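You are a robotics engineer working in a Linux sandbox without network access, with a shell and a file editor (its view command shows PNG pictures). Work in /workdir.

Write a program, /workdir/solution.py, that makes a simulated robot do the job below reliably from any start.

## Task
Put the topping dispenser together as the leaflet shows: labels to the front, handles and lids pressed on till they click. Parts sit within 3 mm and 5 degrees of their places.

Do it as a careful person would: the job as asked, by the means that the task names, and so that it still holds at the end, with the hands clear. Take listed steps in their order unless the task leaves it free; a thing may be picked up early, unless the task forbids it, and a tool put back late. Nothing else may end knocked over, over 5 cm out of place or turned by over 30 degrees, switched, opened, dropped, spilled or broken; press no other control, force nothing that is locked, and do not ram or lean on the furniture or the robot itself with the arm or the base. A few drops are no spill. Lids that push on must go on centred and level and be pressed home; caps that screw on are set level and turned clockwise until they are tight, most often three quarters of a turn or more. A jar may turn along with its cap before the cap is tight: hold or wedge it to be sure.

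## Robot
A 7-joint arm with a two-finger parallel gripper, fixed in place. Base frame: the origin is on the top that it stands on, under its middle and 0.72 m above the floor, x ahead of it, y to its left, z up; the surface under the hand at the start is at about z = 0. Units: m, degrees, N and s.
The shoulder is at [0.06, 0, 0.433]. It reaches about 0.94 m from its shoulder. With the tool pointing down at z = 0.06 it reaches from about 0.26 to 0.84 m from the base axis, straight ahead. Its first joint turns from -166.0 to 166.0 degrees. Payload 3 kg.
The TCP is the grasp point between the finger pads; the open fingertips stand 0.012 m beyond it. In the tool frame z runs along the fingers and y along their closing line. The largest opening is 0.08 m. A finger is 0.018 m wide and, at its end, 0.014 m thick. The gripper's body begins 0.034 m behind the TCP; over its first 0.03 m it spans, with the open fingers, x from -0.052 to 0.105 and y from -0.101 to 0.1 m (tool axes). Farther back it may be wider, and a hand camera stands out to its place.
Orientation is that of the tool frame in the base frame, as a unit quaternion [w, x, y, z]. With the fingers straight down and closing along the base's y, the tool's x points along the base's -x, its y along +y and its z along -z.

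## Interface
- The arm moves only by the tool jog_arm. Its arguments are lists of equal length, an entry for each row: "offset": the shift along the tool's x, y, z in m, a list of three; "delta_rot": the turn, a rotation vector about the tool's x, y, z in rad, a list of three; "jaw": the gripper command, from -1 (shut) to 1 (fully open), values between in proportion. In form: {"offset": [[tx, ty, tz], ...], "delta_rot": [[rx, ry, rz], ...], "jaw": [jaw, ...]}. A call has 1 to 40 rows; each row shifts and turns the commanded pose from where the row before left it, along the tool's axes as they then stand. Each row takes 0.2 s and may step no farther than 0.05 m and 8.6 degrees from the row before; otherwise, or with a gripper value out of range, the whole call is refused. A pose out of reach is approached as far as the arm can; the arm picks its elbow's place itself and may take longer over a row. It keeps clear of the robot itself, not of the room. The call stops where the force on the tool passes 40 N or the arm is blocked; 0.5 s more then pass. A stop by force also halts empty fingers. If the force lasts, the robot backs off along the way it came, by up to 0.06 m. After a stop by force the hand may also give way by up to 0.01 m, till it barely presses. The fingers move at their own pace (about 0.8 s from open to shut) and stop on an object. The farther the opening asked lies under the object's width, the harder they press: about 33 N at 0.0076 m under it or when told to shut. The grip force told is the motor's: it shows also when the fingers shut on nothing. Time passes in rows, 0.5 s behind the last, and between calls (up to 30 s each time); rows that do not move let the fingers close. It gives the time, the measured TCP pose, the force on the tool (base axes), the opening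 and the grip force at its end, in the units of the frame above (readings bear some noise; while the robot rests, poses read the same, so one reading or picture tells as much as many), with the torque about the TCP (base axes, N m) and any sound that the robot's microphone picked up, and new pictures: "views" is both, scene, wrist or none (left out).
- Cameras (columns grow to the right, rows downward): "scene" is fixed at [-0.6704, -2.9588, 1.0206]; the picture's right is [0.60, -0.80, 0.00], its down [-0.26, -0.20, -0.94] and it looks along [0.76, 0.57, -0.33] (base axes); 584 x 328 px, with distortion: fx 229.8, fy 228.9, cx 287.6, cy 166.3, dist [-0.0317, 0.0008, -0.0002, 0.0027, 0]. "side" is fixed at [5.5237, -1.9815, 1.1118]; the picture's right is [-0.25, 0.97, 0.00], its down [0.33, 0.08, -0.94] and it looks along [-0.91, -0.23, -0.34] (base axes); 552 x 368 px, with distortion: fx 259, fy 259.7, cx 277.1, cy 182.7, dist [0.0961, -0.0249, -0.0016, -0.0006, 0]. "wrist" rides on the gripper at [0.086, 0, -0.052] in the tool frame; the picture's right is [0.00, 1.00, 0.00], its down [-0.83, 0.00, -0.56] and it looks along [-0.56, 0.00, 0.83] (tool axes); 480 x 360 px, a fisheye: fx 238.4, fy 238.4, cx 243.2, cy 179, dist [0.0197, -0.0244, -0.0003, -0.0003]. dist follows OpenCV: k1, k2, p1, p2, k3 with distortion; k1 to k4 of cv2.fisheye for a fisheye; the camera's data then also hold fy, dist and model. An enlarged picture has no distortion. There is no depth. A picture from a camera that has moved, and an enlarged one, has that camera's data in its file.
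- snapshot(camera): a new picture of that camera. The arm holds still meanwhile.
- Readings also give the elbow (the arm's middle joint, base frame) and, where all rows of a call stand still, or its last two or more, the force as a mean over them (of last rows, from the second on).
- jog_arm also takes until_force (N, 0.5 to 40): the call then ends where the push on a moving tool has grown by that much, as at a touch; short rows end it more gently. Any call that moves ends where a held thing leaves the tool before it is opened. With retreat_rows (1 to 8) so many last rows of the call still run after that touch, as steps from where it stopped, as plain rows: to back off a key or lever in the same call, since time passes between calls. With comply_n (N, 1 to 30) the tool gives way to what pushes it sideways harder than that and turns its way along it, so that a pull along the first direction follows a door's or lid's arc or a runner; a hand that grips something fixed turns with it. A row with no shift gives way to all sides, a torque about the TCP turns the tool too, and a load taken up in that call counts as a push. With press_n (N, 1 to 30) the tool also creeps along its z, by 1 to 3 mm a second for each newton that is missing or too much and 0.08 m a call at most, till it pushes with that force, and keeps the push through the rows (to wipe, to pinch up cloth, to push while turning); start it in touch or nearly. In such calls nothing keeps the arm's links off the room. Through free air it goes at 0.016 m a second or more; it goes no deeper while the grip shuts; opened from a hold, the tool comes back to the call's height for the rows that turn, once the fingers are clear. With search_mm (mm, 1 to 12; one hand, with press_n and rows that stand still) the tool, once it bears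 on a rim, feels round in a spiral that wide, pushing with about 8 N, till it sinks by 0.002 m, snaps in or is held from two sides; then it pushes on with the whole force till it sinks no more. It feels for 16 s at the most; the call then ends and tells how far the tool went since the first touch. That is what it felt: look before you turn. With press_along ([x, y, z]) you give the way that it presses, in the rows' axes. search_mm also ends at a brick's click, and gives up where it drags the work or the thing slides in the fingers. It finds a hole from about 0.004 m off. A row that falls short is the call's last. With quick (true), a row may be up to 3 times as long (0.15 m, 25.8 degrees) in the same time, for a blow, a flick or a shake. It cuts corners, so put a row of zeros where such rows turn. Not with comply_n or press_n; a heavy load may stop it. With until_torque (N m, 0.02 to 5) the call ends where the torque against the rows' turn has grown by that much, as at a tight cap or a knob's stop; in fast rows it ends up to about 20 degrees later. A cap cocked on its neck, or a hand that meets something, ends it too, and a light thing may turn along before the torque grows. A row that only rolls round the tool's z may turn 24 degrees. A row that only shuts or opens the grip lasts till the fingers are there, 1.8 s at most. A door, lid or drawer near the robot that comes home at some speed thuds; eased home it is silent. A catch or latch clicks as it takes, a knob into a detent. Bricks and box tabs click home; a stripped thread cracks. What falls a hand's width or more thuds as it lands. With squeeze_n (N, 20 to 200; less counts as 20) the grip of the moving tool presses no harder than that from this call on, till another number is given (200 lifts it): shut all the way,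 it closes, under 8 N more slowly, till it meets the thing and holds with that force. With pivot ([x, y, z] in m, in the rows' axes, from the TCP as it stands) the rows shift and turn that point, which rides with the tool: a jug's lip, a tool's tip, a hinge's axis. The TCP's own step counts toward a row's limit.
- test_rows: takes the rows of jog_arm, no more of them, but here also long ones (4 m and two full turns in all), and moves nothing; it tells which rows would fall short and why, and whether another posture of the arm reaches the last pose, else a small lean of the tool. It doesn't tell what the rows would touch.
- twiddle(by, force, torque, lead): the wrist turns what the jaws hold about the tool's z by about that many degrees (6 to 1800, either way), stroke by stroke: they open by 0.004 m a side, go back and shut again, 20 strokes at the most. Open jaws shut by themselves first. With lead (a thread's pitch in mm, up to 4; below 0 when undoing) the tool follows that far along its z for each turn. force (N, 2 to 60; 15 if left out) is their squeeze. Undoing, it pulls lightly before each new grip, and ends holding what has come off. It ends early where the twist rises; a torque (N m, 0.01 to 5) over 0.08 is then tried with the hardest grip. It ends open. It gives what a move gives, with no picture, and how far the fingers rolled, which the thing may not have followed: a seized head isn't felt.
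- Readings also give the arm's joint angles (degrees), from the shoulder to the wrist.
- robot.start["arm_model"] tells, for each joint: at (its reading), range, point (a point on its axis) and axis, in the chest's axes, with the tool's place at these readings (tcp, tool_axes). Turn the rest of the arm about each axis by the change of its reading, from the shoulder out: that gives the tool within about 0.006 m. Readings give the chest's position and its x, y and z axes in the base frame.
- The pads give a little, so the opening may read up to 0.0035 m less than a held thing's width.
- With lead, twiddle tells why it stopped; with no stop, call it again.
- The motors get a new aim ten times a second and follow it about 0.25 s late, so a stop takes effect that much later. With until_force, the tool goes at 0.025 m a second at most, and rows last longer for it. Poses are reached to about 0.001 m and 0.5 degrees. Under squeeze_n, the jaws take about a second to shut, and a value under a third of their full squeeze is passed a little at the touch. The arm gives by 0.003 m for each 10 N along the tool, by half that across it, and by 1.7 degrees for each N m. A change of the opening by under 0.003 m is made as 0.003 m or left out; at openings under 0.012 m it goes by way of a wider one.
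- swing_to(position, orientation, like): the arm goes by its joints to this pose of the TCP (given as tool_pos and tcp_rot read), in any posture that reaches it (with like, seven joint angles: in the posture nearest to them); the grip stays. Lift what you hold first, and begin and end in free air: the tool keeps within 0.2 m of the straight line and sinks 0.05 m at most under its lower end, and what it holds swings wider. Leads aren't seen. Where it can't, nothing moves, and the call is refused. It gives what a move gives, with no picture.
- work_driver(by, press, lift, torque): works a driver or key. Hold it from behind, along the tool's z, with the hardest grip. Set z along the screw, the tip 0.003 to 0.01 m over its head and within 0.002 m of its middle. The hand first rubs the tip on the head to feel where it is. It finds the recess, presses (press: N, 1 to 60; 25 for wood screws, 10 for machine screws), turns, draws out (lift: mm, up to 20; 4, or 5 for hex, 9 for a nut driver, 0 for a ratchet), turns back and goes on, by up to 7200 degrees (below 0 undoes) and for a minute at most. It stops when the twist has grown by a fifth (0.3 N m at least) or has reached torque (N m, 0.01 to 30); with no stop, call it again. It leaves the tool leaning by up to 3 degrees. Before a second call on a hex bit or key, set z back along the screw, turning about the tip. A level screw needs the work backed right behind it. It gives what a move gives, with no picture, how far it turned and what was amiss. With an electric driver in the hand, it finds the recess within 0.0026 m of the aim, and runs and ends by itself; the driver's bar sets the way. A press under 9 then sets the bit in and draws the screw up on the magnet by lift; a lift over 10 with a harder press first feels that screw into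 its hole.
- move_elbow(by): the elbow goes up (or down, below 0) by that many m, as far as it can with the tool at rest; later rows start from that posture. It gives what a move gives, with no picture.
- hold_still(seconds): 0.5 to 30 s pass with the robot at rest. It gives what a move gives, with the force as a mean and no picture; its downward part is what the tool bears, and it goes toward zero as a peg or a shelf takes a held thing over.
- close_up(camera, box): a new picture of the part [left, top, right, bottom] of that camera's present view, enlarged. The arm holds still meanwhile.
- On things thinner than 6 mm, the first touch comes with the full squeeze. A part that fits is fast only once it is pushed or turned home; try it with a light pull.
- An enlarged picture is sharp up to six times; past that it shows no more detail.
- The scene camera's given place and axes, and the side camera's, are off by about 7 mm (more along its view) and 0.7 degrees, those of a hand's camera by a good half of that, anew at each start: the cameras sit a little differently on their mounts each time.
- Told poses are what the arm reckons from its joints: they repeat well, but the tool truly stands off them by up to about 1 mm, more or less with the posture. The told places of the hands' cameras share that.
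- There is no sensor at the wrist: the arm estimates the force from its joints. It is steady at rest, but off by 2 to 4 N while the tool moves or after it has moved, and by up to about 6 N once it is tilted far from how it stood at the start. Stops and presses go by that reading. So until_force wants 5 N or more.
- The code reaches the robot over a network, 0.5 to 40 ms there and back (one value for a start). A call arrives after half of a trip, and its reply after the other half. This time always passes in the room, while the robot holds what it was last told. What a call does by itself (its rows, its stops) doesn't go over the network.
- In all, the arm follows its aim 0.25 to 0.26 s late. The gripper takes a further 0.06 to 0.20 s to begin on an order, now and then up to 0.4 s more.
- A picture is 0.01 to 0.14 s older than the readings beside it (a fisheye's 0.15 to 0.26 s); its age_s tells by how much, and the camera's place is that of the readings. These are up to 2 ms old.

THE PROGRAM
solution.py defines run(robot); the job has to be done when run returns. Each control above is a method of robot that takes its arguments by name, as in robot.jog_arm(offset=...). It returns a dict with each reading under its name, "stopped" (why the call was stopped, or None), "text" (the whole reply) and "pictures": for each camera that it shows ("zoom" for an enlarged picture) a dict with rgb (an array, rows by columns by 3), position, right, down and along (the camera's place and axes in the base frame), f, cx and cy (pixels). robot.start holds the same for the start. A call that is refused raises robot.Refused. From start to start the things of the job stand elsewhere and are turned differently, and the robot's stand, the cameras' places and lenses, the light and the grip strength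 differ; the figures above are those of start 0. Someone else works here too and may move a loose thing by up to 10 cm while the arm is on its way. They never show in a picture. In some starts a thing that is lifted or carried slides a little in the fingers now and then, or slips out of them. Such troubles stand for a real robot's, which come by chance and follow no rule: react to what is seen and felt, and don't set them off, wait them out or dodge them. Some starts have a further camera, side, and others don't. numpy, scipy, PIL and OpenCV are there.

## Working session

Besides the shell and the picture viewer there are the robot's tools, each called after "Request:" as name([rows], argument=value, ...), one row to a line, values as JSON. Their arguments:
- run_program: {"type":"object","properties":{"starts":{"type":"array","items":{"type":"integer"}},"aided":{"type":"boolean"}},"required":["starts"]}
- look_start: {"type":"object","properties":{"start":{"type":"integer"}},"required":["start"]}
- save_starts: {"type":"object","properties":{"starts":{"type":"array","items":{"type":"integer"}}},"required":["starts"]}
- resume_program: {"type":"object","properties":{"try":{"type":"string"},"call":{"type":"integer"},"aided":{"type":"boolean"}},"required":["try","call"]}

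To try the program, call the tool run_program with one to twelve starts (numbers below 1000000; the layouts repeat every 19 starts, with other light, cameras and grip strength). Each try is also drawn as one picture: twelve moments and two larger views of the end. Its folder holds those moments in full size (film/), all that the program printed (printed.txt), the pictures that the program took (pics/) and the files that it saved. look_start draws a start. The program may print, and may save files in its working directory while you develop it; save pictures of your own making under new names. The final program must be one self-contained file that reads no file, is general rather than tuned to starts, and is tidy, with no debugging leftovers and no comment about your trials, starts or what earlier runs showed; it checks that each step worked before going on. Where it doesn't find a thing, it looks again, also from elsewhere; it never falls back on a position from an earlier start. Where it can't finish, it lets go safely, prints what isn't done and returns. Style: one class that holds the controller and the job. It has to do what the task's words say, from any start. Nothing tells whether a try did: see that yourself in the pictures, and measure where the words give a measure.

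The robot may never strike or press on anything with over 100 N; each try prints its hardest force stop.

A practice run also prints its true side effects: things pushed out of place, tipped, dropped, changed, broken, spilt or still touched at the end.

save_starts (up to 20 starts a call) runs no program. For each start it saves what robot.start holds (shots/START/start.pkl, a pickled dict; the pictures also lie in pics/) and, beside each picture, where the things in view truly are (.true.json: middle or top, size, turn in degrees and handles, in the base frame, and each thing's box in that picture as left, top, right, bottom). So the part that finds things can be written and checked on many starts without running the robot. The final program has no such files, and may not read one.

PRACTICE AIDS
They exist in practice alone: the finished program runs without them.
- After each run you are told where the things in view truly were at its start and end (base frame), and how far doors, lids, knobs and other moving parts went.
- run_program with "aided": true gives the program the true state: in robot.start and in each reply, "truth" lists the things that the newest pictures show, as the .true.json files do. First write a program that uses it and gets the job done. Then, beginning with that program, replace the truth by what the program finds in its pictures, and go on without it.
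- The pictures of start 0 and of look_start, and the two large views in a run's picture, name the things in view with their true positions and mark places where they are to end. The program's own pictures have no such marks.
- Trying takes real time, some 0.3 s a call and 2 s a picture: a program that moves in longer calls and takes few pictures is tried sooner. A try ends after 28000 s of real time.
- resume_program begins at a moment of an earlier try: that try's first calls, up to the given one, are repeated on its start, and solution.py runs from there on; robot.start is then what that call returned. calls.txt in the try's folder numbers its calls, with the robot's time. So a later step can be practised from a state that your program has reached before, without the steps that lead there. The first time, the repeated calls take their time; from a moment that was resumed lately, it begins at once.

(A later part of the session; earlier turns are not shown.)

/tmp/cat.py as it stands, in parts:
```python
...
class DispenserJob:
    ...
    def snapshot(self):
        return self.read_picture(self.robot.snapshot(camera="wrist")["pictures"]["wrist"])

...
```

```bash
cd /workdir; md5sum solution.py bak/solution_053.py; ls runs | tail -13; ls runs/053_start1018 | head; cat runs/053_start1018/printed.txt; ls runs/053_start1018/pics | wc -l; head -c 600 runs/053_start1018/calls.txt; cat dev/fp.py
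```

```text
3ef4f7aa29c772ce953dc47ed2462e15  solution.py
3ef4f7aa29c772ce953dc47ed2462e15  bak/solution_053.py
052_start1004
053_start1015
053_start1016
053_start1017
053_start1018
053_start1019
053_start1020
053_start1021
053_start1022
053_start1023
053_start1024
053_start1025
053_start1026
calls.txt
film
film.png
pics
printed.txt
solution.py
Stopped: no handle is to be seen
Not fitted: right handle, left hopper, right hopper, left lid, right lid
282
1 0.1 s snapshot
2 3.0 s swing_to
3 3.9 s jog_arm
4 3.9 s snapshot
5 5.9 s swing_to
6 6.8 s jog_arm
7 6.8 s snapshot
8 8.9 s swing_to
9 9.8 s jog_arm
10 9.8 s snapshot
11 11.9 s swing_to
12 12.8 s jog_arm
13 12.8 s snapshot
14 14.9 s swing_to
15 15.9 s jog_arm
16 15.9 s snapshot
17 26.0 s swing_to
18 26.9 s jog_arm
19 27.0 s close_up
20 29.1 s swing_to
21 30.1 s jog_arm
22 30.1 s close_up
23 32.7 s swing_to
24 33.6 s jog_arm
25 33.6 s close_up
26 36.9 s swing_to
27 37.8 s jog_arm
28 37.8 s close_up
29 46.9 s swing_to
30 47.8 s jog_arm
31 47.8 s close_up
32 51.9 s swing_to
33 52.9 s jog_arm
34 import sys,glob,cv2,numpy as np
size,cols=int(sys.argv[1]),int(sys.argv[2]); ims=[]
for a in sys.argv[3:]:
    r,ns=a.split(':'); d=glob.glob('/workdir/runs/%s_start%s'%tuple(r.split('_')))[0]
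    for n in ns.split(','):
        im=cv2.imread(glob.glob(d+'/pics/%03d_*.png'%int(n))[0])[::-1,::-1]; im=(255*(im/255.)**0.75).astype('uint8')
        s=size/max(im.shape[:2]); im=cv2.resize(im,None,fx=s,fy=s,interpolation=cv2.INTER_AREA); o=np.zeros((size,size,3),'uint8'); o[:im.shape[0],:im.shape[1]]=im[:size,:size]
        cv2.putText(o,n,(4,16),0,0.55,(0,255,255),2); ims.append(o)
while len(ims)%cols: ims.append(ims[0]*0)
cv2.imwrite('/tmp/a.png',np.vstack([np.hstack(ims[i:i+cols]) for i in range(0,len(ims),cols)]))
```

View /workdir/runs/053_start1018/film.png

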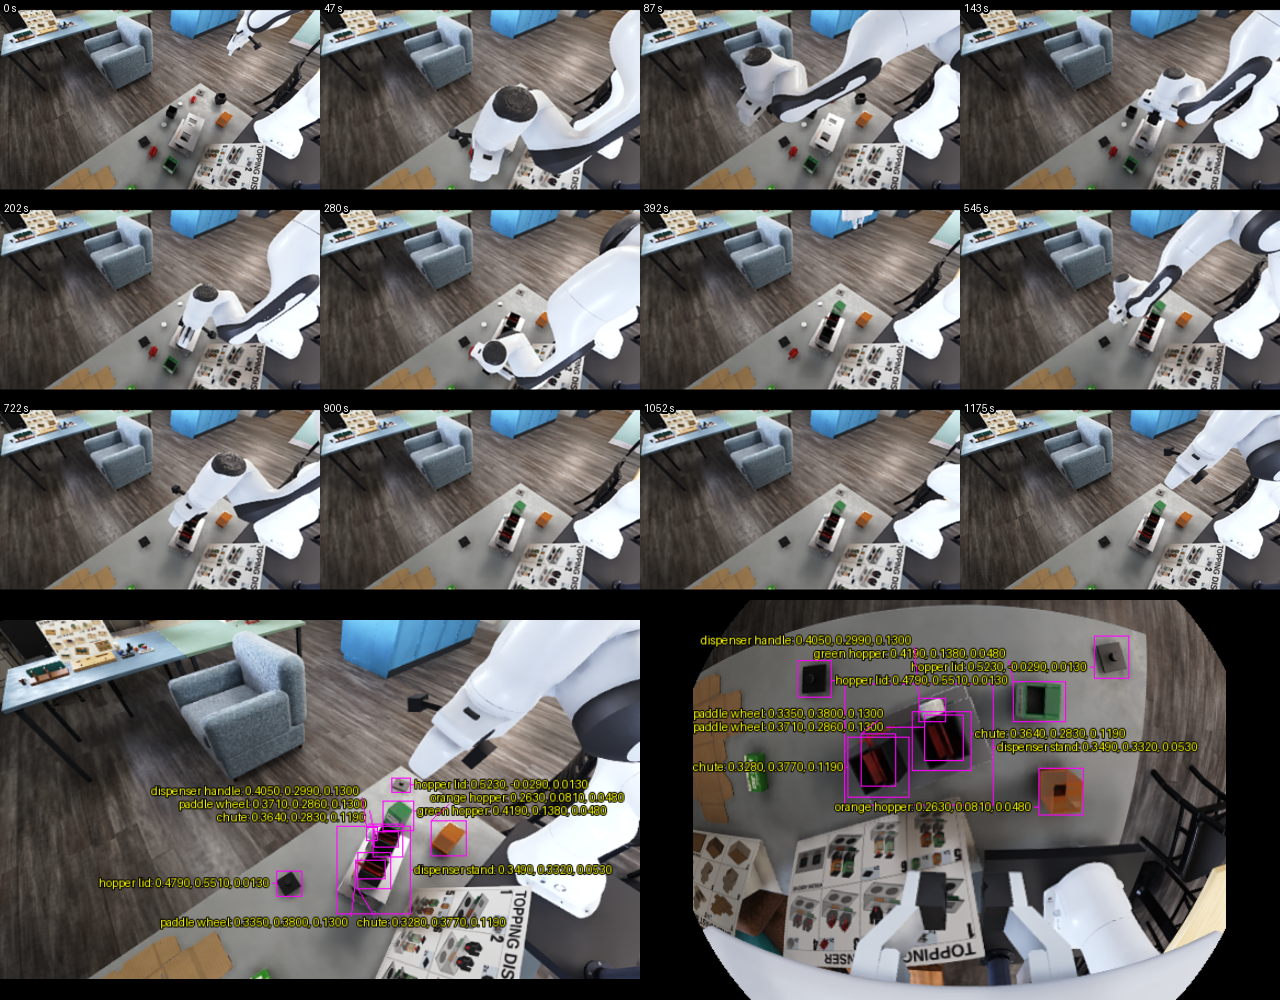

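```bash
cd /workdir; awk '$2>590 && $2<860' runs/053_start1018/calls.txt | awk '{printf "%s:%s:%s ", $1,int($2),substr($4,1,2)}' | fold -w 200; echo; ls runs/053_start1018/pics | grep png | sed -n '75,125p' | tr '\n' ' '; cat runs/053_start1018/pics/090_*.json | head -c 700
```

```text
334:590:sw 335:593:sw 336:594:jo 337:594:cl 338:595:jo 339:599:jo 340:601:jo 341:602:jo 342:603:jo 343:605:jo 344:605:cl 345:606:jo 346:608:jo 347:611:jo 348:614:jo 349:616:sw 350:616:jo 351:617:jo 35
2:617:cl 353:620:jo 354:621:jo 355:624:jo 356:625:jo 357:626:jo 358:628:jo 359:629:jo 360:631:jo 361:634:sw 362:636:sw 363:637:jo 364:637:cl 365:639:jo 366:643:jo 367:643:cl 368:645:jo 369:647:jo 370:
648:jo 371:650:jo 372:651:jo 373:653:jo 374:654:jo 375:656:sw 376:657:jo 377:657:sn 378:661:sw 379:662:jo 380:662:sn 381:665:sw 382:666:jo 383:666:sn 384:683:sw 385:686:sw 386:686:jo 387:686:cl 388:69
0:sw 389:691:jo 390:691:cl 391:693:sw 392:694:jo 393:694:cl 394:701:sw 395:705:sw 396:706:jo 397:706:cl 398:709:sw 399:710:jo 400:710:cl 401:713:sw 402:714:jo 403:714:cl 404:721:sw 405:722:jo 406:722:
cl 407:724:sw 408:725:jo 409:725:cl 410:726:sw 411:727:jo 412:727:cl 413:737:sw 414:738:jo 415:738:cl 416:741:sw 417:742:jo 418:742:cl 419:745:sw 420:746:jo 421:746:cl 422:760:jo 423:764:jo 424:765:jo
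 425:765:sn 426:767:sw 427:768:jo 428:768:sn 429:770:sw 430:771:jo 431:771:sn 432:773:sw 433:774:jo 434:774:sn 435:776:sw 436:777:jo 437:777:sn 438:802:sw 439:803:jo 440:803:cl 441:811:sw 442:814:sw 4
43:817:sw 444:818:jo 445:818:cl 446:823:sw 447:827:sw 448:828:jo 449:828:cl 450:838:sw 451:842:sw 452:843:jo 453:843:cl 454:847:sw 455:850:sw 456:851:jo 457:851:cl 
424_wrist.png 427_wrist.png 430_wrist.png 435_zoom.png 438_zoom.png 441_zoom.png 445_zoom.png 448_zoom.png 451_zoom.png 455_zoom.png 458_zoom.png 461_zoom.png 464_zoom.png 467_zoom.png 470_zoom.png 476_wrist.png 479_wrist.png 482_wrist.png 485_wrist.png 488_wrist.png 492_zoom.png 497_zoom.png 501_zoom.png 505_zoom.png 510_zoom.png 514_zoom.png 517_zoom.png 521_zoom.png 525_zoom.png 528_zoom.png 541_zoom.png 544_zoom.png 547_zoom.png 551_zoom.png 554_wrist.png 557_wrist.png 560_wrist.png 563_wrist.png 567_wrist.png 570_zoom.png 574_zoom.png 577_zoom.png 581_zoom.png 584_zoom.png 587_zoom.png 591_zoom.png 594_zoom.png 598_zoom.png 602_zoom.png 606_zoom.png 610_zoom.png cat: 'runs/053_start1018/pics/090_*.json': No such file or directory
```

```bash
cd /workdir; ls runs/053_start1018/pics | grep png | sed -n '50,76p' | tr '\n' ' '
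```

```text
262_wrist.png 265_wrist.png 268_wrist.png 273_zoom.png 276_zoom.png 279_zoom.png 282_zoom.png 287_zoom.png 293_zoom.png 302_zoom.png 307_zoom.png 317_zoom.png 322_zoom.png 327_zoom.png 337_zoom.png 349_zoom.png 352_zoom.png 358_zoom.png 363_zoom.png 377_zoom.png 382_zoom.png 389_zoom.png 398_zoom.png 410_zoom.png 414_zoom.png 424_wrist.png 427_wrist.png 
```

```bash
cd /workdir/dev; python3 fp.py 300 4 053_1018:349,352,358,363,377,382,389,398,410,414,424,427
```

```text
(no output)
```

View /tmp/a.png

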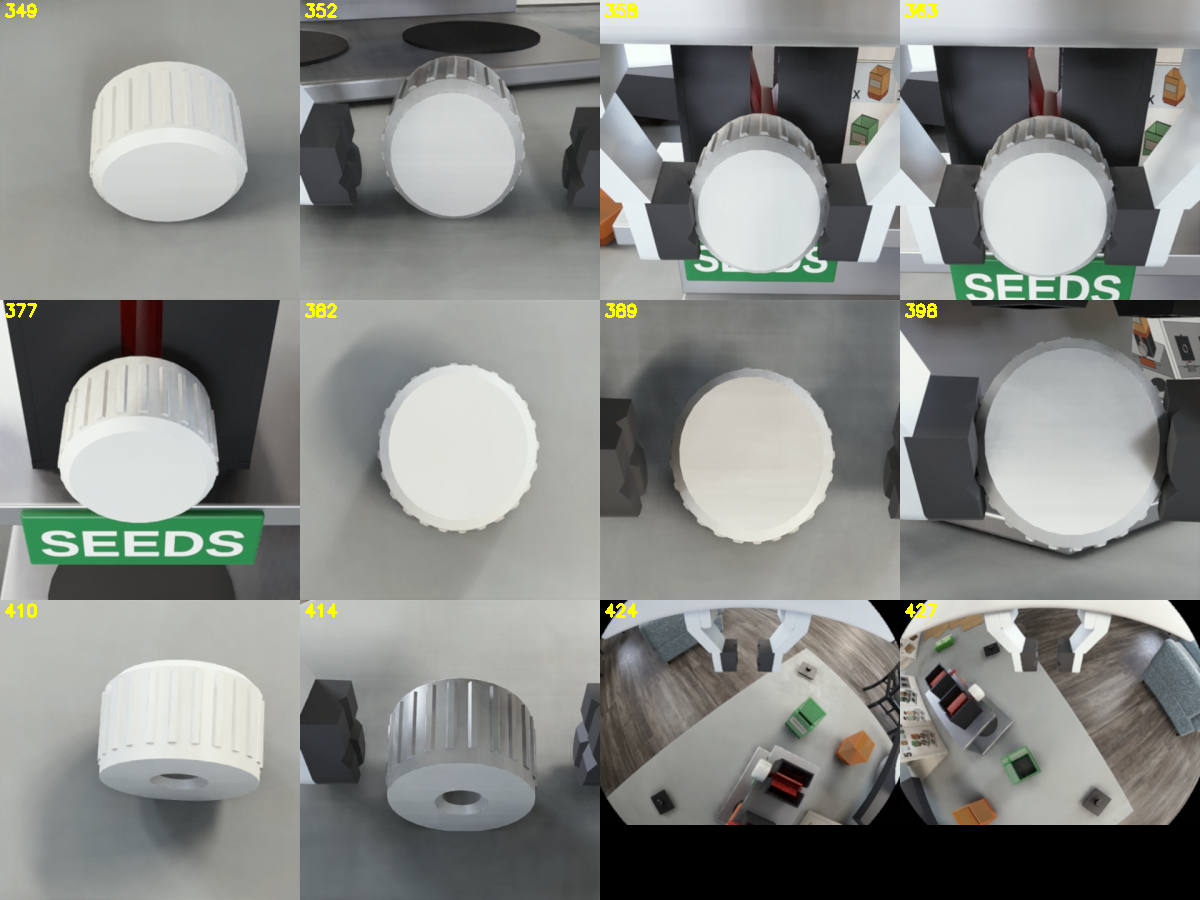

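```bash
cd /workdir; cat > /tmp/chk.py <<'E'
import numpy as np
R={1015:((.309,.514,2),dict(c=[(.359,.519,.119,2),(.259,.516,.119,-178)],g=[(.259,.516,.199,2)],o=[(.359,.519,.199,2)],h=[(.36,.477,.13,-178),(.26,.474,.13,-178)],l=[(.259,.516,.252,2),(.359,.519,.252,-178)])),
1016:((.29,.317,-82),dict(c=[(.299,.268,.119,-83),(.286,.366,.119,-83)],g=[(.286,.366,.199,-83)],o=[(.299,.268,.199,-83)],h=[(.255,.262,.13,97),(.243,.361,.13,97)],l=[(.299,.268,.252,97),(.286,.366,.252,-173)])),
1017:((.327,.21,94),dict(c=[(.321,.26,.119,93),(.328,.16,.119,-87)],w=[(.335,.161,.13,93)],g=[(.327,.16,.199,93)],o=[(.321,.26,.199,93)],h=[(.371,.163,.13,93),(.364,.263,.13,-87)],l=[(.327,.16,.252,-87),(.321,.26,.252,3)])),
1019:((.454,-.035,128),dict(c=[(.483,-.076,.119,-52),(.421,.003,.119,-52)],w=[(.427,.008,.13,128)],g=[(.483,-.076,.199,128)],o=[(.421,.003,.199,128)],h=[(.517,-.048,.13,128),(.455,.03,.13,-52)],l=[(.421,.003,.252,-142),(.483,-.076,.252,38)])),
1020:((.292,.248,91),dict(c=[(.29,.199,.119,91),(.288,.299,.119,90)],w=[(.296,.199,.13,91)],g=[(.29,.199,.199,91)],o=[(.288,.299,.199,90)],h=[(.332,.2,.13,-89),(.332,.299,.13,-89)],l=[(.29,.199,.252,91),(.288,.299,.252,-180)])),
1021:((.246,.254,79),dict(c=[(.234,.206,.119,79),(.253,.304,.119,-101)],w=[(.24,.205,.13,79)],g=[(.233,.206,.199,79)],o=[(.253,.305,.199,79)],h=[(.276,.198,.13,79),(.296,.297,.13,-102)],l=[(.233,.206,.252,-11),(.253,.305,.252,79)])),
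1022:((.335,.208,140),dict(c=[(.371,.173,.119,139),(.295,.238,.119,-41)],w=[(.301,.244,.13,140)],g=[(.371,.173,.199,139)],o=[(.295,.238,.199,139)],h=[(.4,.206,.13,-41),(.324,.272,.13,-40)],l=[(.295,.238,.252,49),(.371,.173,.252,49)])),
1023:((.276,.251,178),dict(c=[(.326,.247,.119,-2),(.226,.25,.119,178)],w=[(.227,.258,.13,178)],g=[(.326,.247,.199,178)],o=[(.227,.25,.199,178)],h=[(.228,.294,.13,-2),(.328,.29,.13,-2)],l=[(.326,.247,.252,-2),(.227,.25,.252,-2)])),
1024:((.312,.263,83),dict(c=[(.303,.214,.119,-97),(.315,.313,.119,-97)],w=[(.31,.213,.13,83)],g=[(.303,.215,.199,83)],o=[(.315,.314,.199,83)],h=[(.346,.209,.13,-97),(.357,.308,.13,-97)],l=[(.303,.215,.252,-7),(.315,.314,.252,173)])),
1025:((.28,.225,-33),dict(c=[(.324,.2,.119,-33),(.24,.254,.119,-33)],w=[(.321,.194,.13,-33),(.237,.249,.13,-33)],g=[(.24,.255,.199,-33)],o=[(.324,.2,.199,-33)],h=[(.301,.164,.13,147),(.217,.219,.13,-33)],l=[(.324,.2,.252,-123),(.24,.255,.252,57)])),
1026:((.334,-.171,163),dict(c=[(.285,-.159,.119,-17),(.381,-.188,.119,-17)],g=[(.381,-.188,.199,163)],o=[(.285,-.159,.199,163)],h=[(.394,-.147,.13,-17),(.298,-.117,.13,-16)],l=[(.285,-.159,.252,163),(.381,-.188,.252,73)]))}
G=dict(c=(2.65,119,180),w=(-4.35,130,360),h=(-40.65,130,180),g=(2.65,199,360),o=(2.65,199,360),l=(2.65,252,90))
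for s,((x,y,a),P) in R.items():
    c,n=np.cos(np.radians(a)),np.sin(np.radians(a)); D=[];A=[]
    for k,L in P.items():
        for p in L:
            dx,dy=(p[0]-x)*1e3,(p[1]-y)*1e3; u,v=c*dx+n*dy,-n*dx+c*dy
            gx={'g':-50,'o':50}.get(k,50*np.sign(u)); m=G[k][2]
            D.append(np.linalg.norm([u-gx,v-G[k][0],p[2]*1e3-G[k][1]])); A.append(abs((p[3]-a+m/2)%m-m/2))
    print(s,'worst %.1f mm, %d deg'%(max(D),max(A)))
E
python3 /tmp/chk.py
cat > solution.py <<'E'
def run(robot):
    print(robot.start["text"][:900])
    for _ in range(3):
        reply = robot.snapshot(camera="scene")
        print(reply["clock"], [t for t in reply.get("truth", []) if "handle" in str(t.get("name", ""))])
        robot.hold_still(seconds=0.5)
E
```

```text
1015 worst 2.4 mm, 0 deg
1016 worst 1.7 mm, 1 deg
1017 worst 0.8 mm, 1 deg
1019 worst 1.4 mm, 0 deg
1020 worst 2.0 mm, 1 deg
1021 worst 1.8 mm, 1 deg
1022 worst 1.6 mm, 1 deg
1023 worst 1.2 mm, 0 deg
1024 worst 1.5 mm, 0 deg
1025 worst 1.4 mm, 0 deg
1026 worst 0.5 mm, 1 deg
```

Request:
resume_program(try="053_start1018", call=371, aided=true)

```text
start 1018: the program crashed; ended at 650 s after 1 calls; force stops 0; side effects: topper knob0 on the floor; picture: runs/054_start1018/film.png
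truly, at the start (base frame, m): dispenser stand middle [0.349, 0.332, 0.053], turned 111.0 degrees; chute middle [0.375, -0.052, 0.042], turned -44.0 degrees; paddle wheel middle [0.505, 0.085, 0.018], turned -159.0 degrees; green hopper middle [0.284, 0.522, 0.048], turned -163.0 degrees; chute middle [0.51, 0.302, 0.042], turned 112.0 degrees; paddle wheel middle [0.395, 0.55, 0.018], turned -153.0 degrees; orange hopper middle [0.263, 0.081, 0.048], turned -86.0 degrees; dispenser handle middle [0.542, 0.183, 0.01], turned 74.0 degrees; hopper lid middle [0.523, -0.029, 0.013], turned -70.0 degrees; dispenser handle middle [0.489, 0.386, 0.01], turned -78.0 degrees; hopper lid middle [0.479, 0.551, 0.013], turned -94.0 degrees
truly, at the end (base frame, m): dispenser stand middle [0.349, 0.332, 0.053], turned 111.0 degrees; chute middle [0.364, 0.283, 0.119], turned -69.0 degrees; paddle wheel middle [0.371, 0.286, 0.13], turned 110.0 degrees; green hopper middle [0.419, 0.138, 0.048], turned -180.0 degrees; chute middle [0.328, 0.377, 0.119], turned -69.0 degrees; paddle wheel middle [0.335, 0.38, 0.13], turned 111.0 degrees; orange hopper middle [0.263, 0.081, 0.048], turned -86.0 degrees; dispenser handle middle [0.757, 0.1, -0.704], turned 9.0 degrees; hopper lid middle [0.523, -0.029, 0.013], turned -70.0 degrees; dispenser handle middle [0.405, 0.299, 0.13], turned 110.0 degrees; hopper lid middle [0.479, 0.551, 0.013], turned -94.0 degrees
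truly, parts that move: breakfast box left inner wall turns from 90 (shut) to 0 (open) degrees: 0 at the start, 0 to 0 on the way, 0 at the end; breakfast box left wall top turns from 90 (shut) to 0 (open) degrees: 0 at the start, 0 to 0 on the way, 0 at the end; breakfast box left outer wall turns from 90 (shut) to 0 (open) degrees: -0 at the start, -0 to -0 on the way, -0 at the end; breakfast box left front ear turns from 90 (shut) to 0 (open) degrees: -0 at the start, -0 to -0 on the way, -0 at the end; breakfast box left back ear turns from 90 (shut) to 0 (open) degrees: 0 at the start, 0 to 0 on the way, 0 at the end
clock: 650.4
tool_pos: [0.5344, 0.2232, 0.0576]
tcp_rot: [-0.146, 0.245, 0.958, 0.037]
wrist_force: [0.4, 2.0, -0.1]
mean force: [0.44, 1.95, -0.08]
wrist_torque: [-0.22, -0.01, 0.15]
grip_width: 0.0
gripper_force: 30.3
joint angles: [11.2, 43.1, 10.9, 118.4, 10.6, 31.1, 39.0]
elbow: [0.327, 0.069, 0.6091]
joints allow a turn about the tool's z of: [110.0, -290.0]
chest position: [-0.0, 0.0, 0.4329]
chest axes: [[1.0, 0.0, 0.0], [0.0, 1.0, 0.0], [0.0, 0.0, 1.0]]
heard: thud, thud
Traceback (most recent call last):
  File "solution.py", line 5, in run
    print(reply["clock"], [t for t in reply.get("truth", []) if "handle" in str(t.get("name", ""))])
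          ~~~~~^^^^^^^^^
KeyError: 'clock'
```

```bash
cd /workdir; cp bak/solution_053.py solution.py; md5sum solution.py
```

```text
3ef4f7aa29c772ce953dc47ed2462e15  solution.py
```

```bash
cd /workdir; python3 - <<'E'
import cv2,numpy as np
ims=[]
for s in range(1015,1027):
    im=cv2.imread(f'runs/053_start{s}/film.png'); im=cv2.resize(im[600:1000,690:1230],(400,296),interpolation=cv2.INTER_AREA)
    cv2.putText(im,str(s),(4,20),0,0.7,(0,255,255),2); ims.append(im)
cv2.imwrite('/tmp/ends.png',np.vstack([np.hstack(ims[i:i+4]) for i in (0,4,8)]))
E
cmp solution.py runs/053_start1026/solution.py && echo same; python3 -c "import ast;ast.parse(open('solution.py').read())" && echo parses
```

```text
same
parses
```

View /tmp/ends.png

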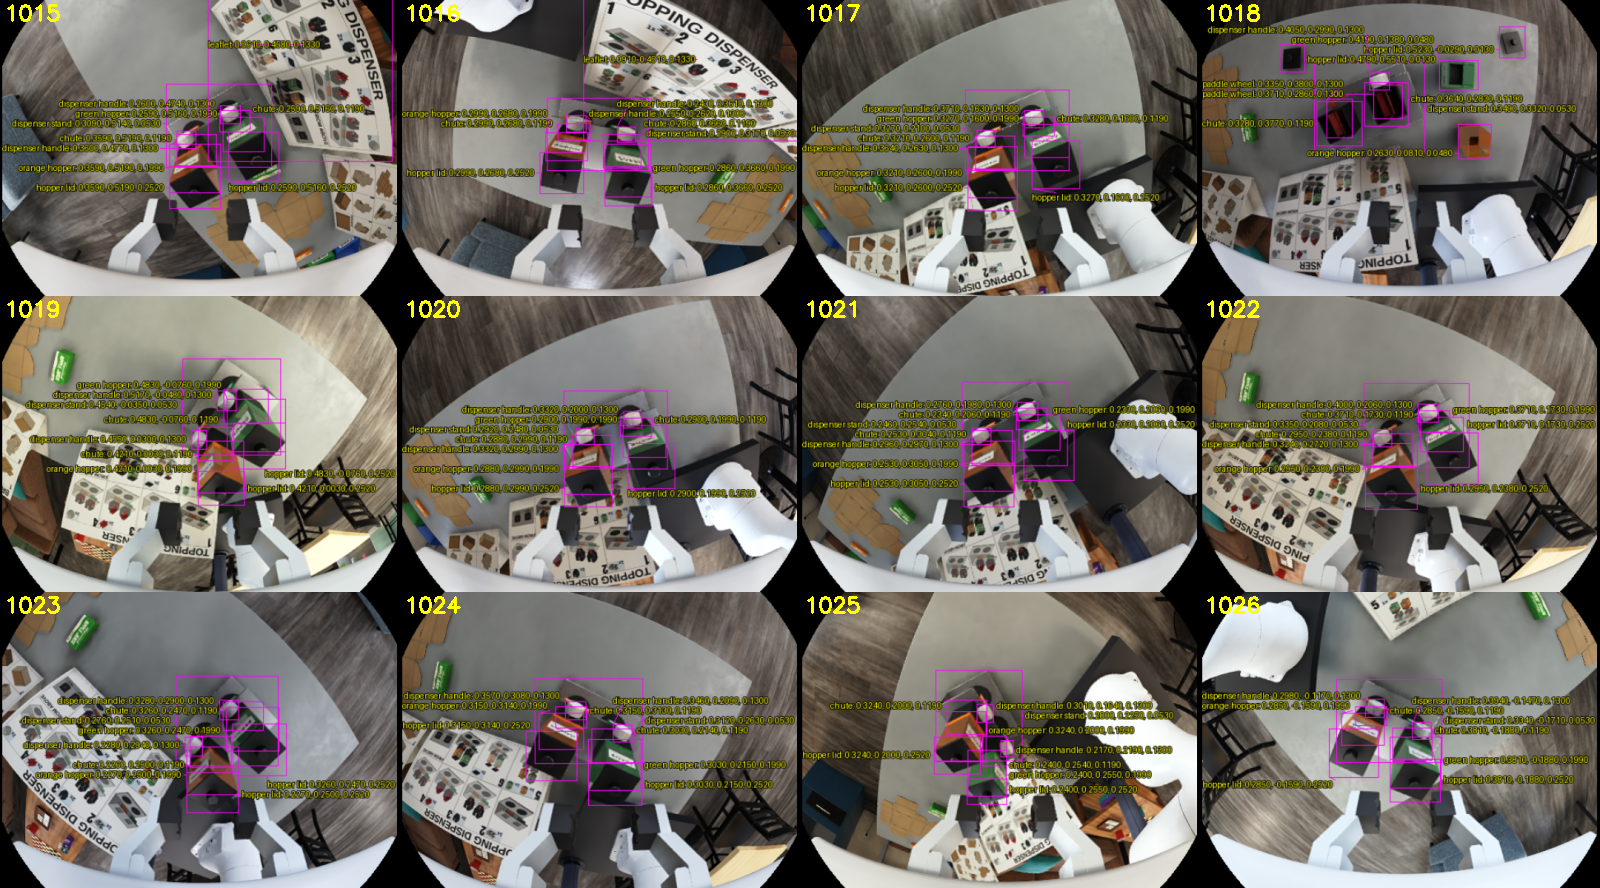

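```bash
cd /workdir; python3 - <<'E'
import os
for s in range(1015,1027):
    d=f'runs/053_start{s}'; L=[l.split() for l in open(d+'/calls.txt') if l[0].isdigit()]
    seq=''.join({'sn':'S','cl':'c','sw':'w','jo':'j'}.get(l[3][:2],'?') for l in L)
    pics=sorted(p for p in os.listdir(d+'/pics') if p.endswith('.png') and not p.startswith('000'))
    idx=[i for i,ch in enumerate(seq) if ch in 'Sc']
    b=[i for k,i in enumerate(idx) if seq[i]=='S' and i>40 and (seq[idx[k-1]]!='S')]
    print(s,len(idx),len(pics),[(L[i][0],int(float(L[i][1])),seq[i-14:i+1],pics[idx.index(i)-1][:3] if len(idx)==len(pics) else '?') for i in b if s!=1018 or i<400])
E
```

```text
1015 103 103 [('200', 348, 'wwjcjcjjjjjjwjS', '223'), ('437', 733, 'jcjjjjjjjwjjwjS', '470'), ('503', 847, 'jcjjjjjjwjjwwjS', '539')]
1016 109 109 [('91', 172, 'jjjcjjjjjjjjwjS', '098'), ('118', 262, 'jwjcjjjjjjjjwjS', '131'), ('565', 1035, 'jjjjcjjjjjjjwjS', '604')]
1017 83 83 []
1018 138 138 [('215', 384, 'jjjjcjjjjjjjjjS', '241'), ('377', 657, 'jcjjcjjjjjjjwjS', '414')]
1019 84 84 []
1020 91 91 [('331', 554, 'cjjjjjwjcjjjwjS', '367')]
1021 100 100 [('303', 511, 'jcjwjcjjcjjjwjS', '338')]
1022 95 95 [('251', 439, 'wjcjjcjjjjjjwjS', '279')]
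1023 84 84 []
1024 89 89 [('166', 297, 'wjcjjjjjcjjjwjS', '190')]
1025 95 95 [('63', 112, 'wjcwjcwjcwjcwjS', '073'), ('228', 404, 'wjcjjjjjcjjjwjS', '258')]
1026 102 102 [('200', 355, 'jcjwwjcjcjjjwjS', '227'), ('487', 817, 'jcjjcjjjjjjjwjS', '532')]
```

```bash
cd /workdir/dev; python3 fp.py 230 7 053_1015:223,470,539 053_1016:98,131,604 053_1018:241 053_1020:367 053_1021:338 053_1022:279 053_1024:190 053_1025:73,258 053_1026:227,532
```

```text
(no output)
```

View /tmp/a.png

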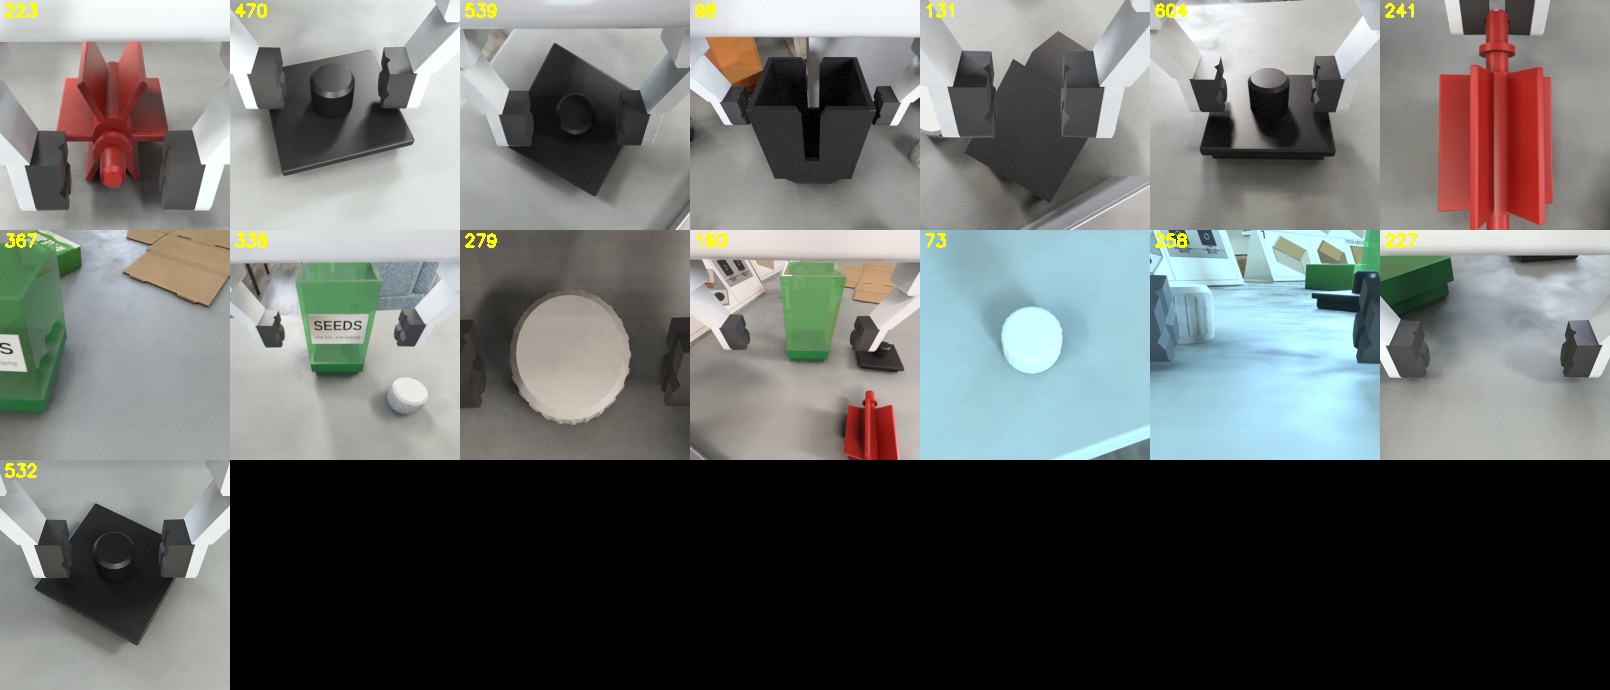

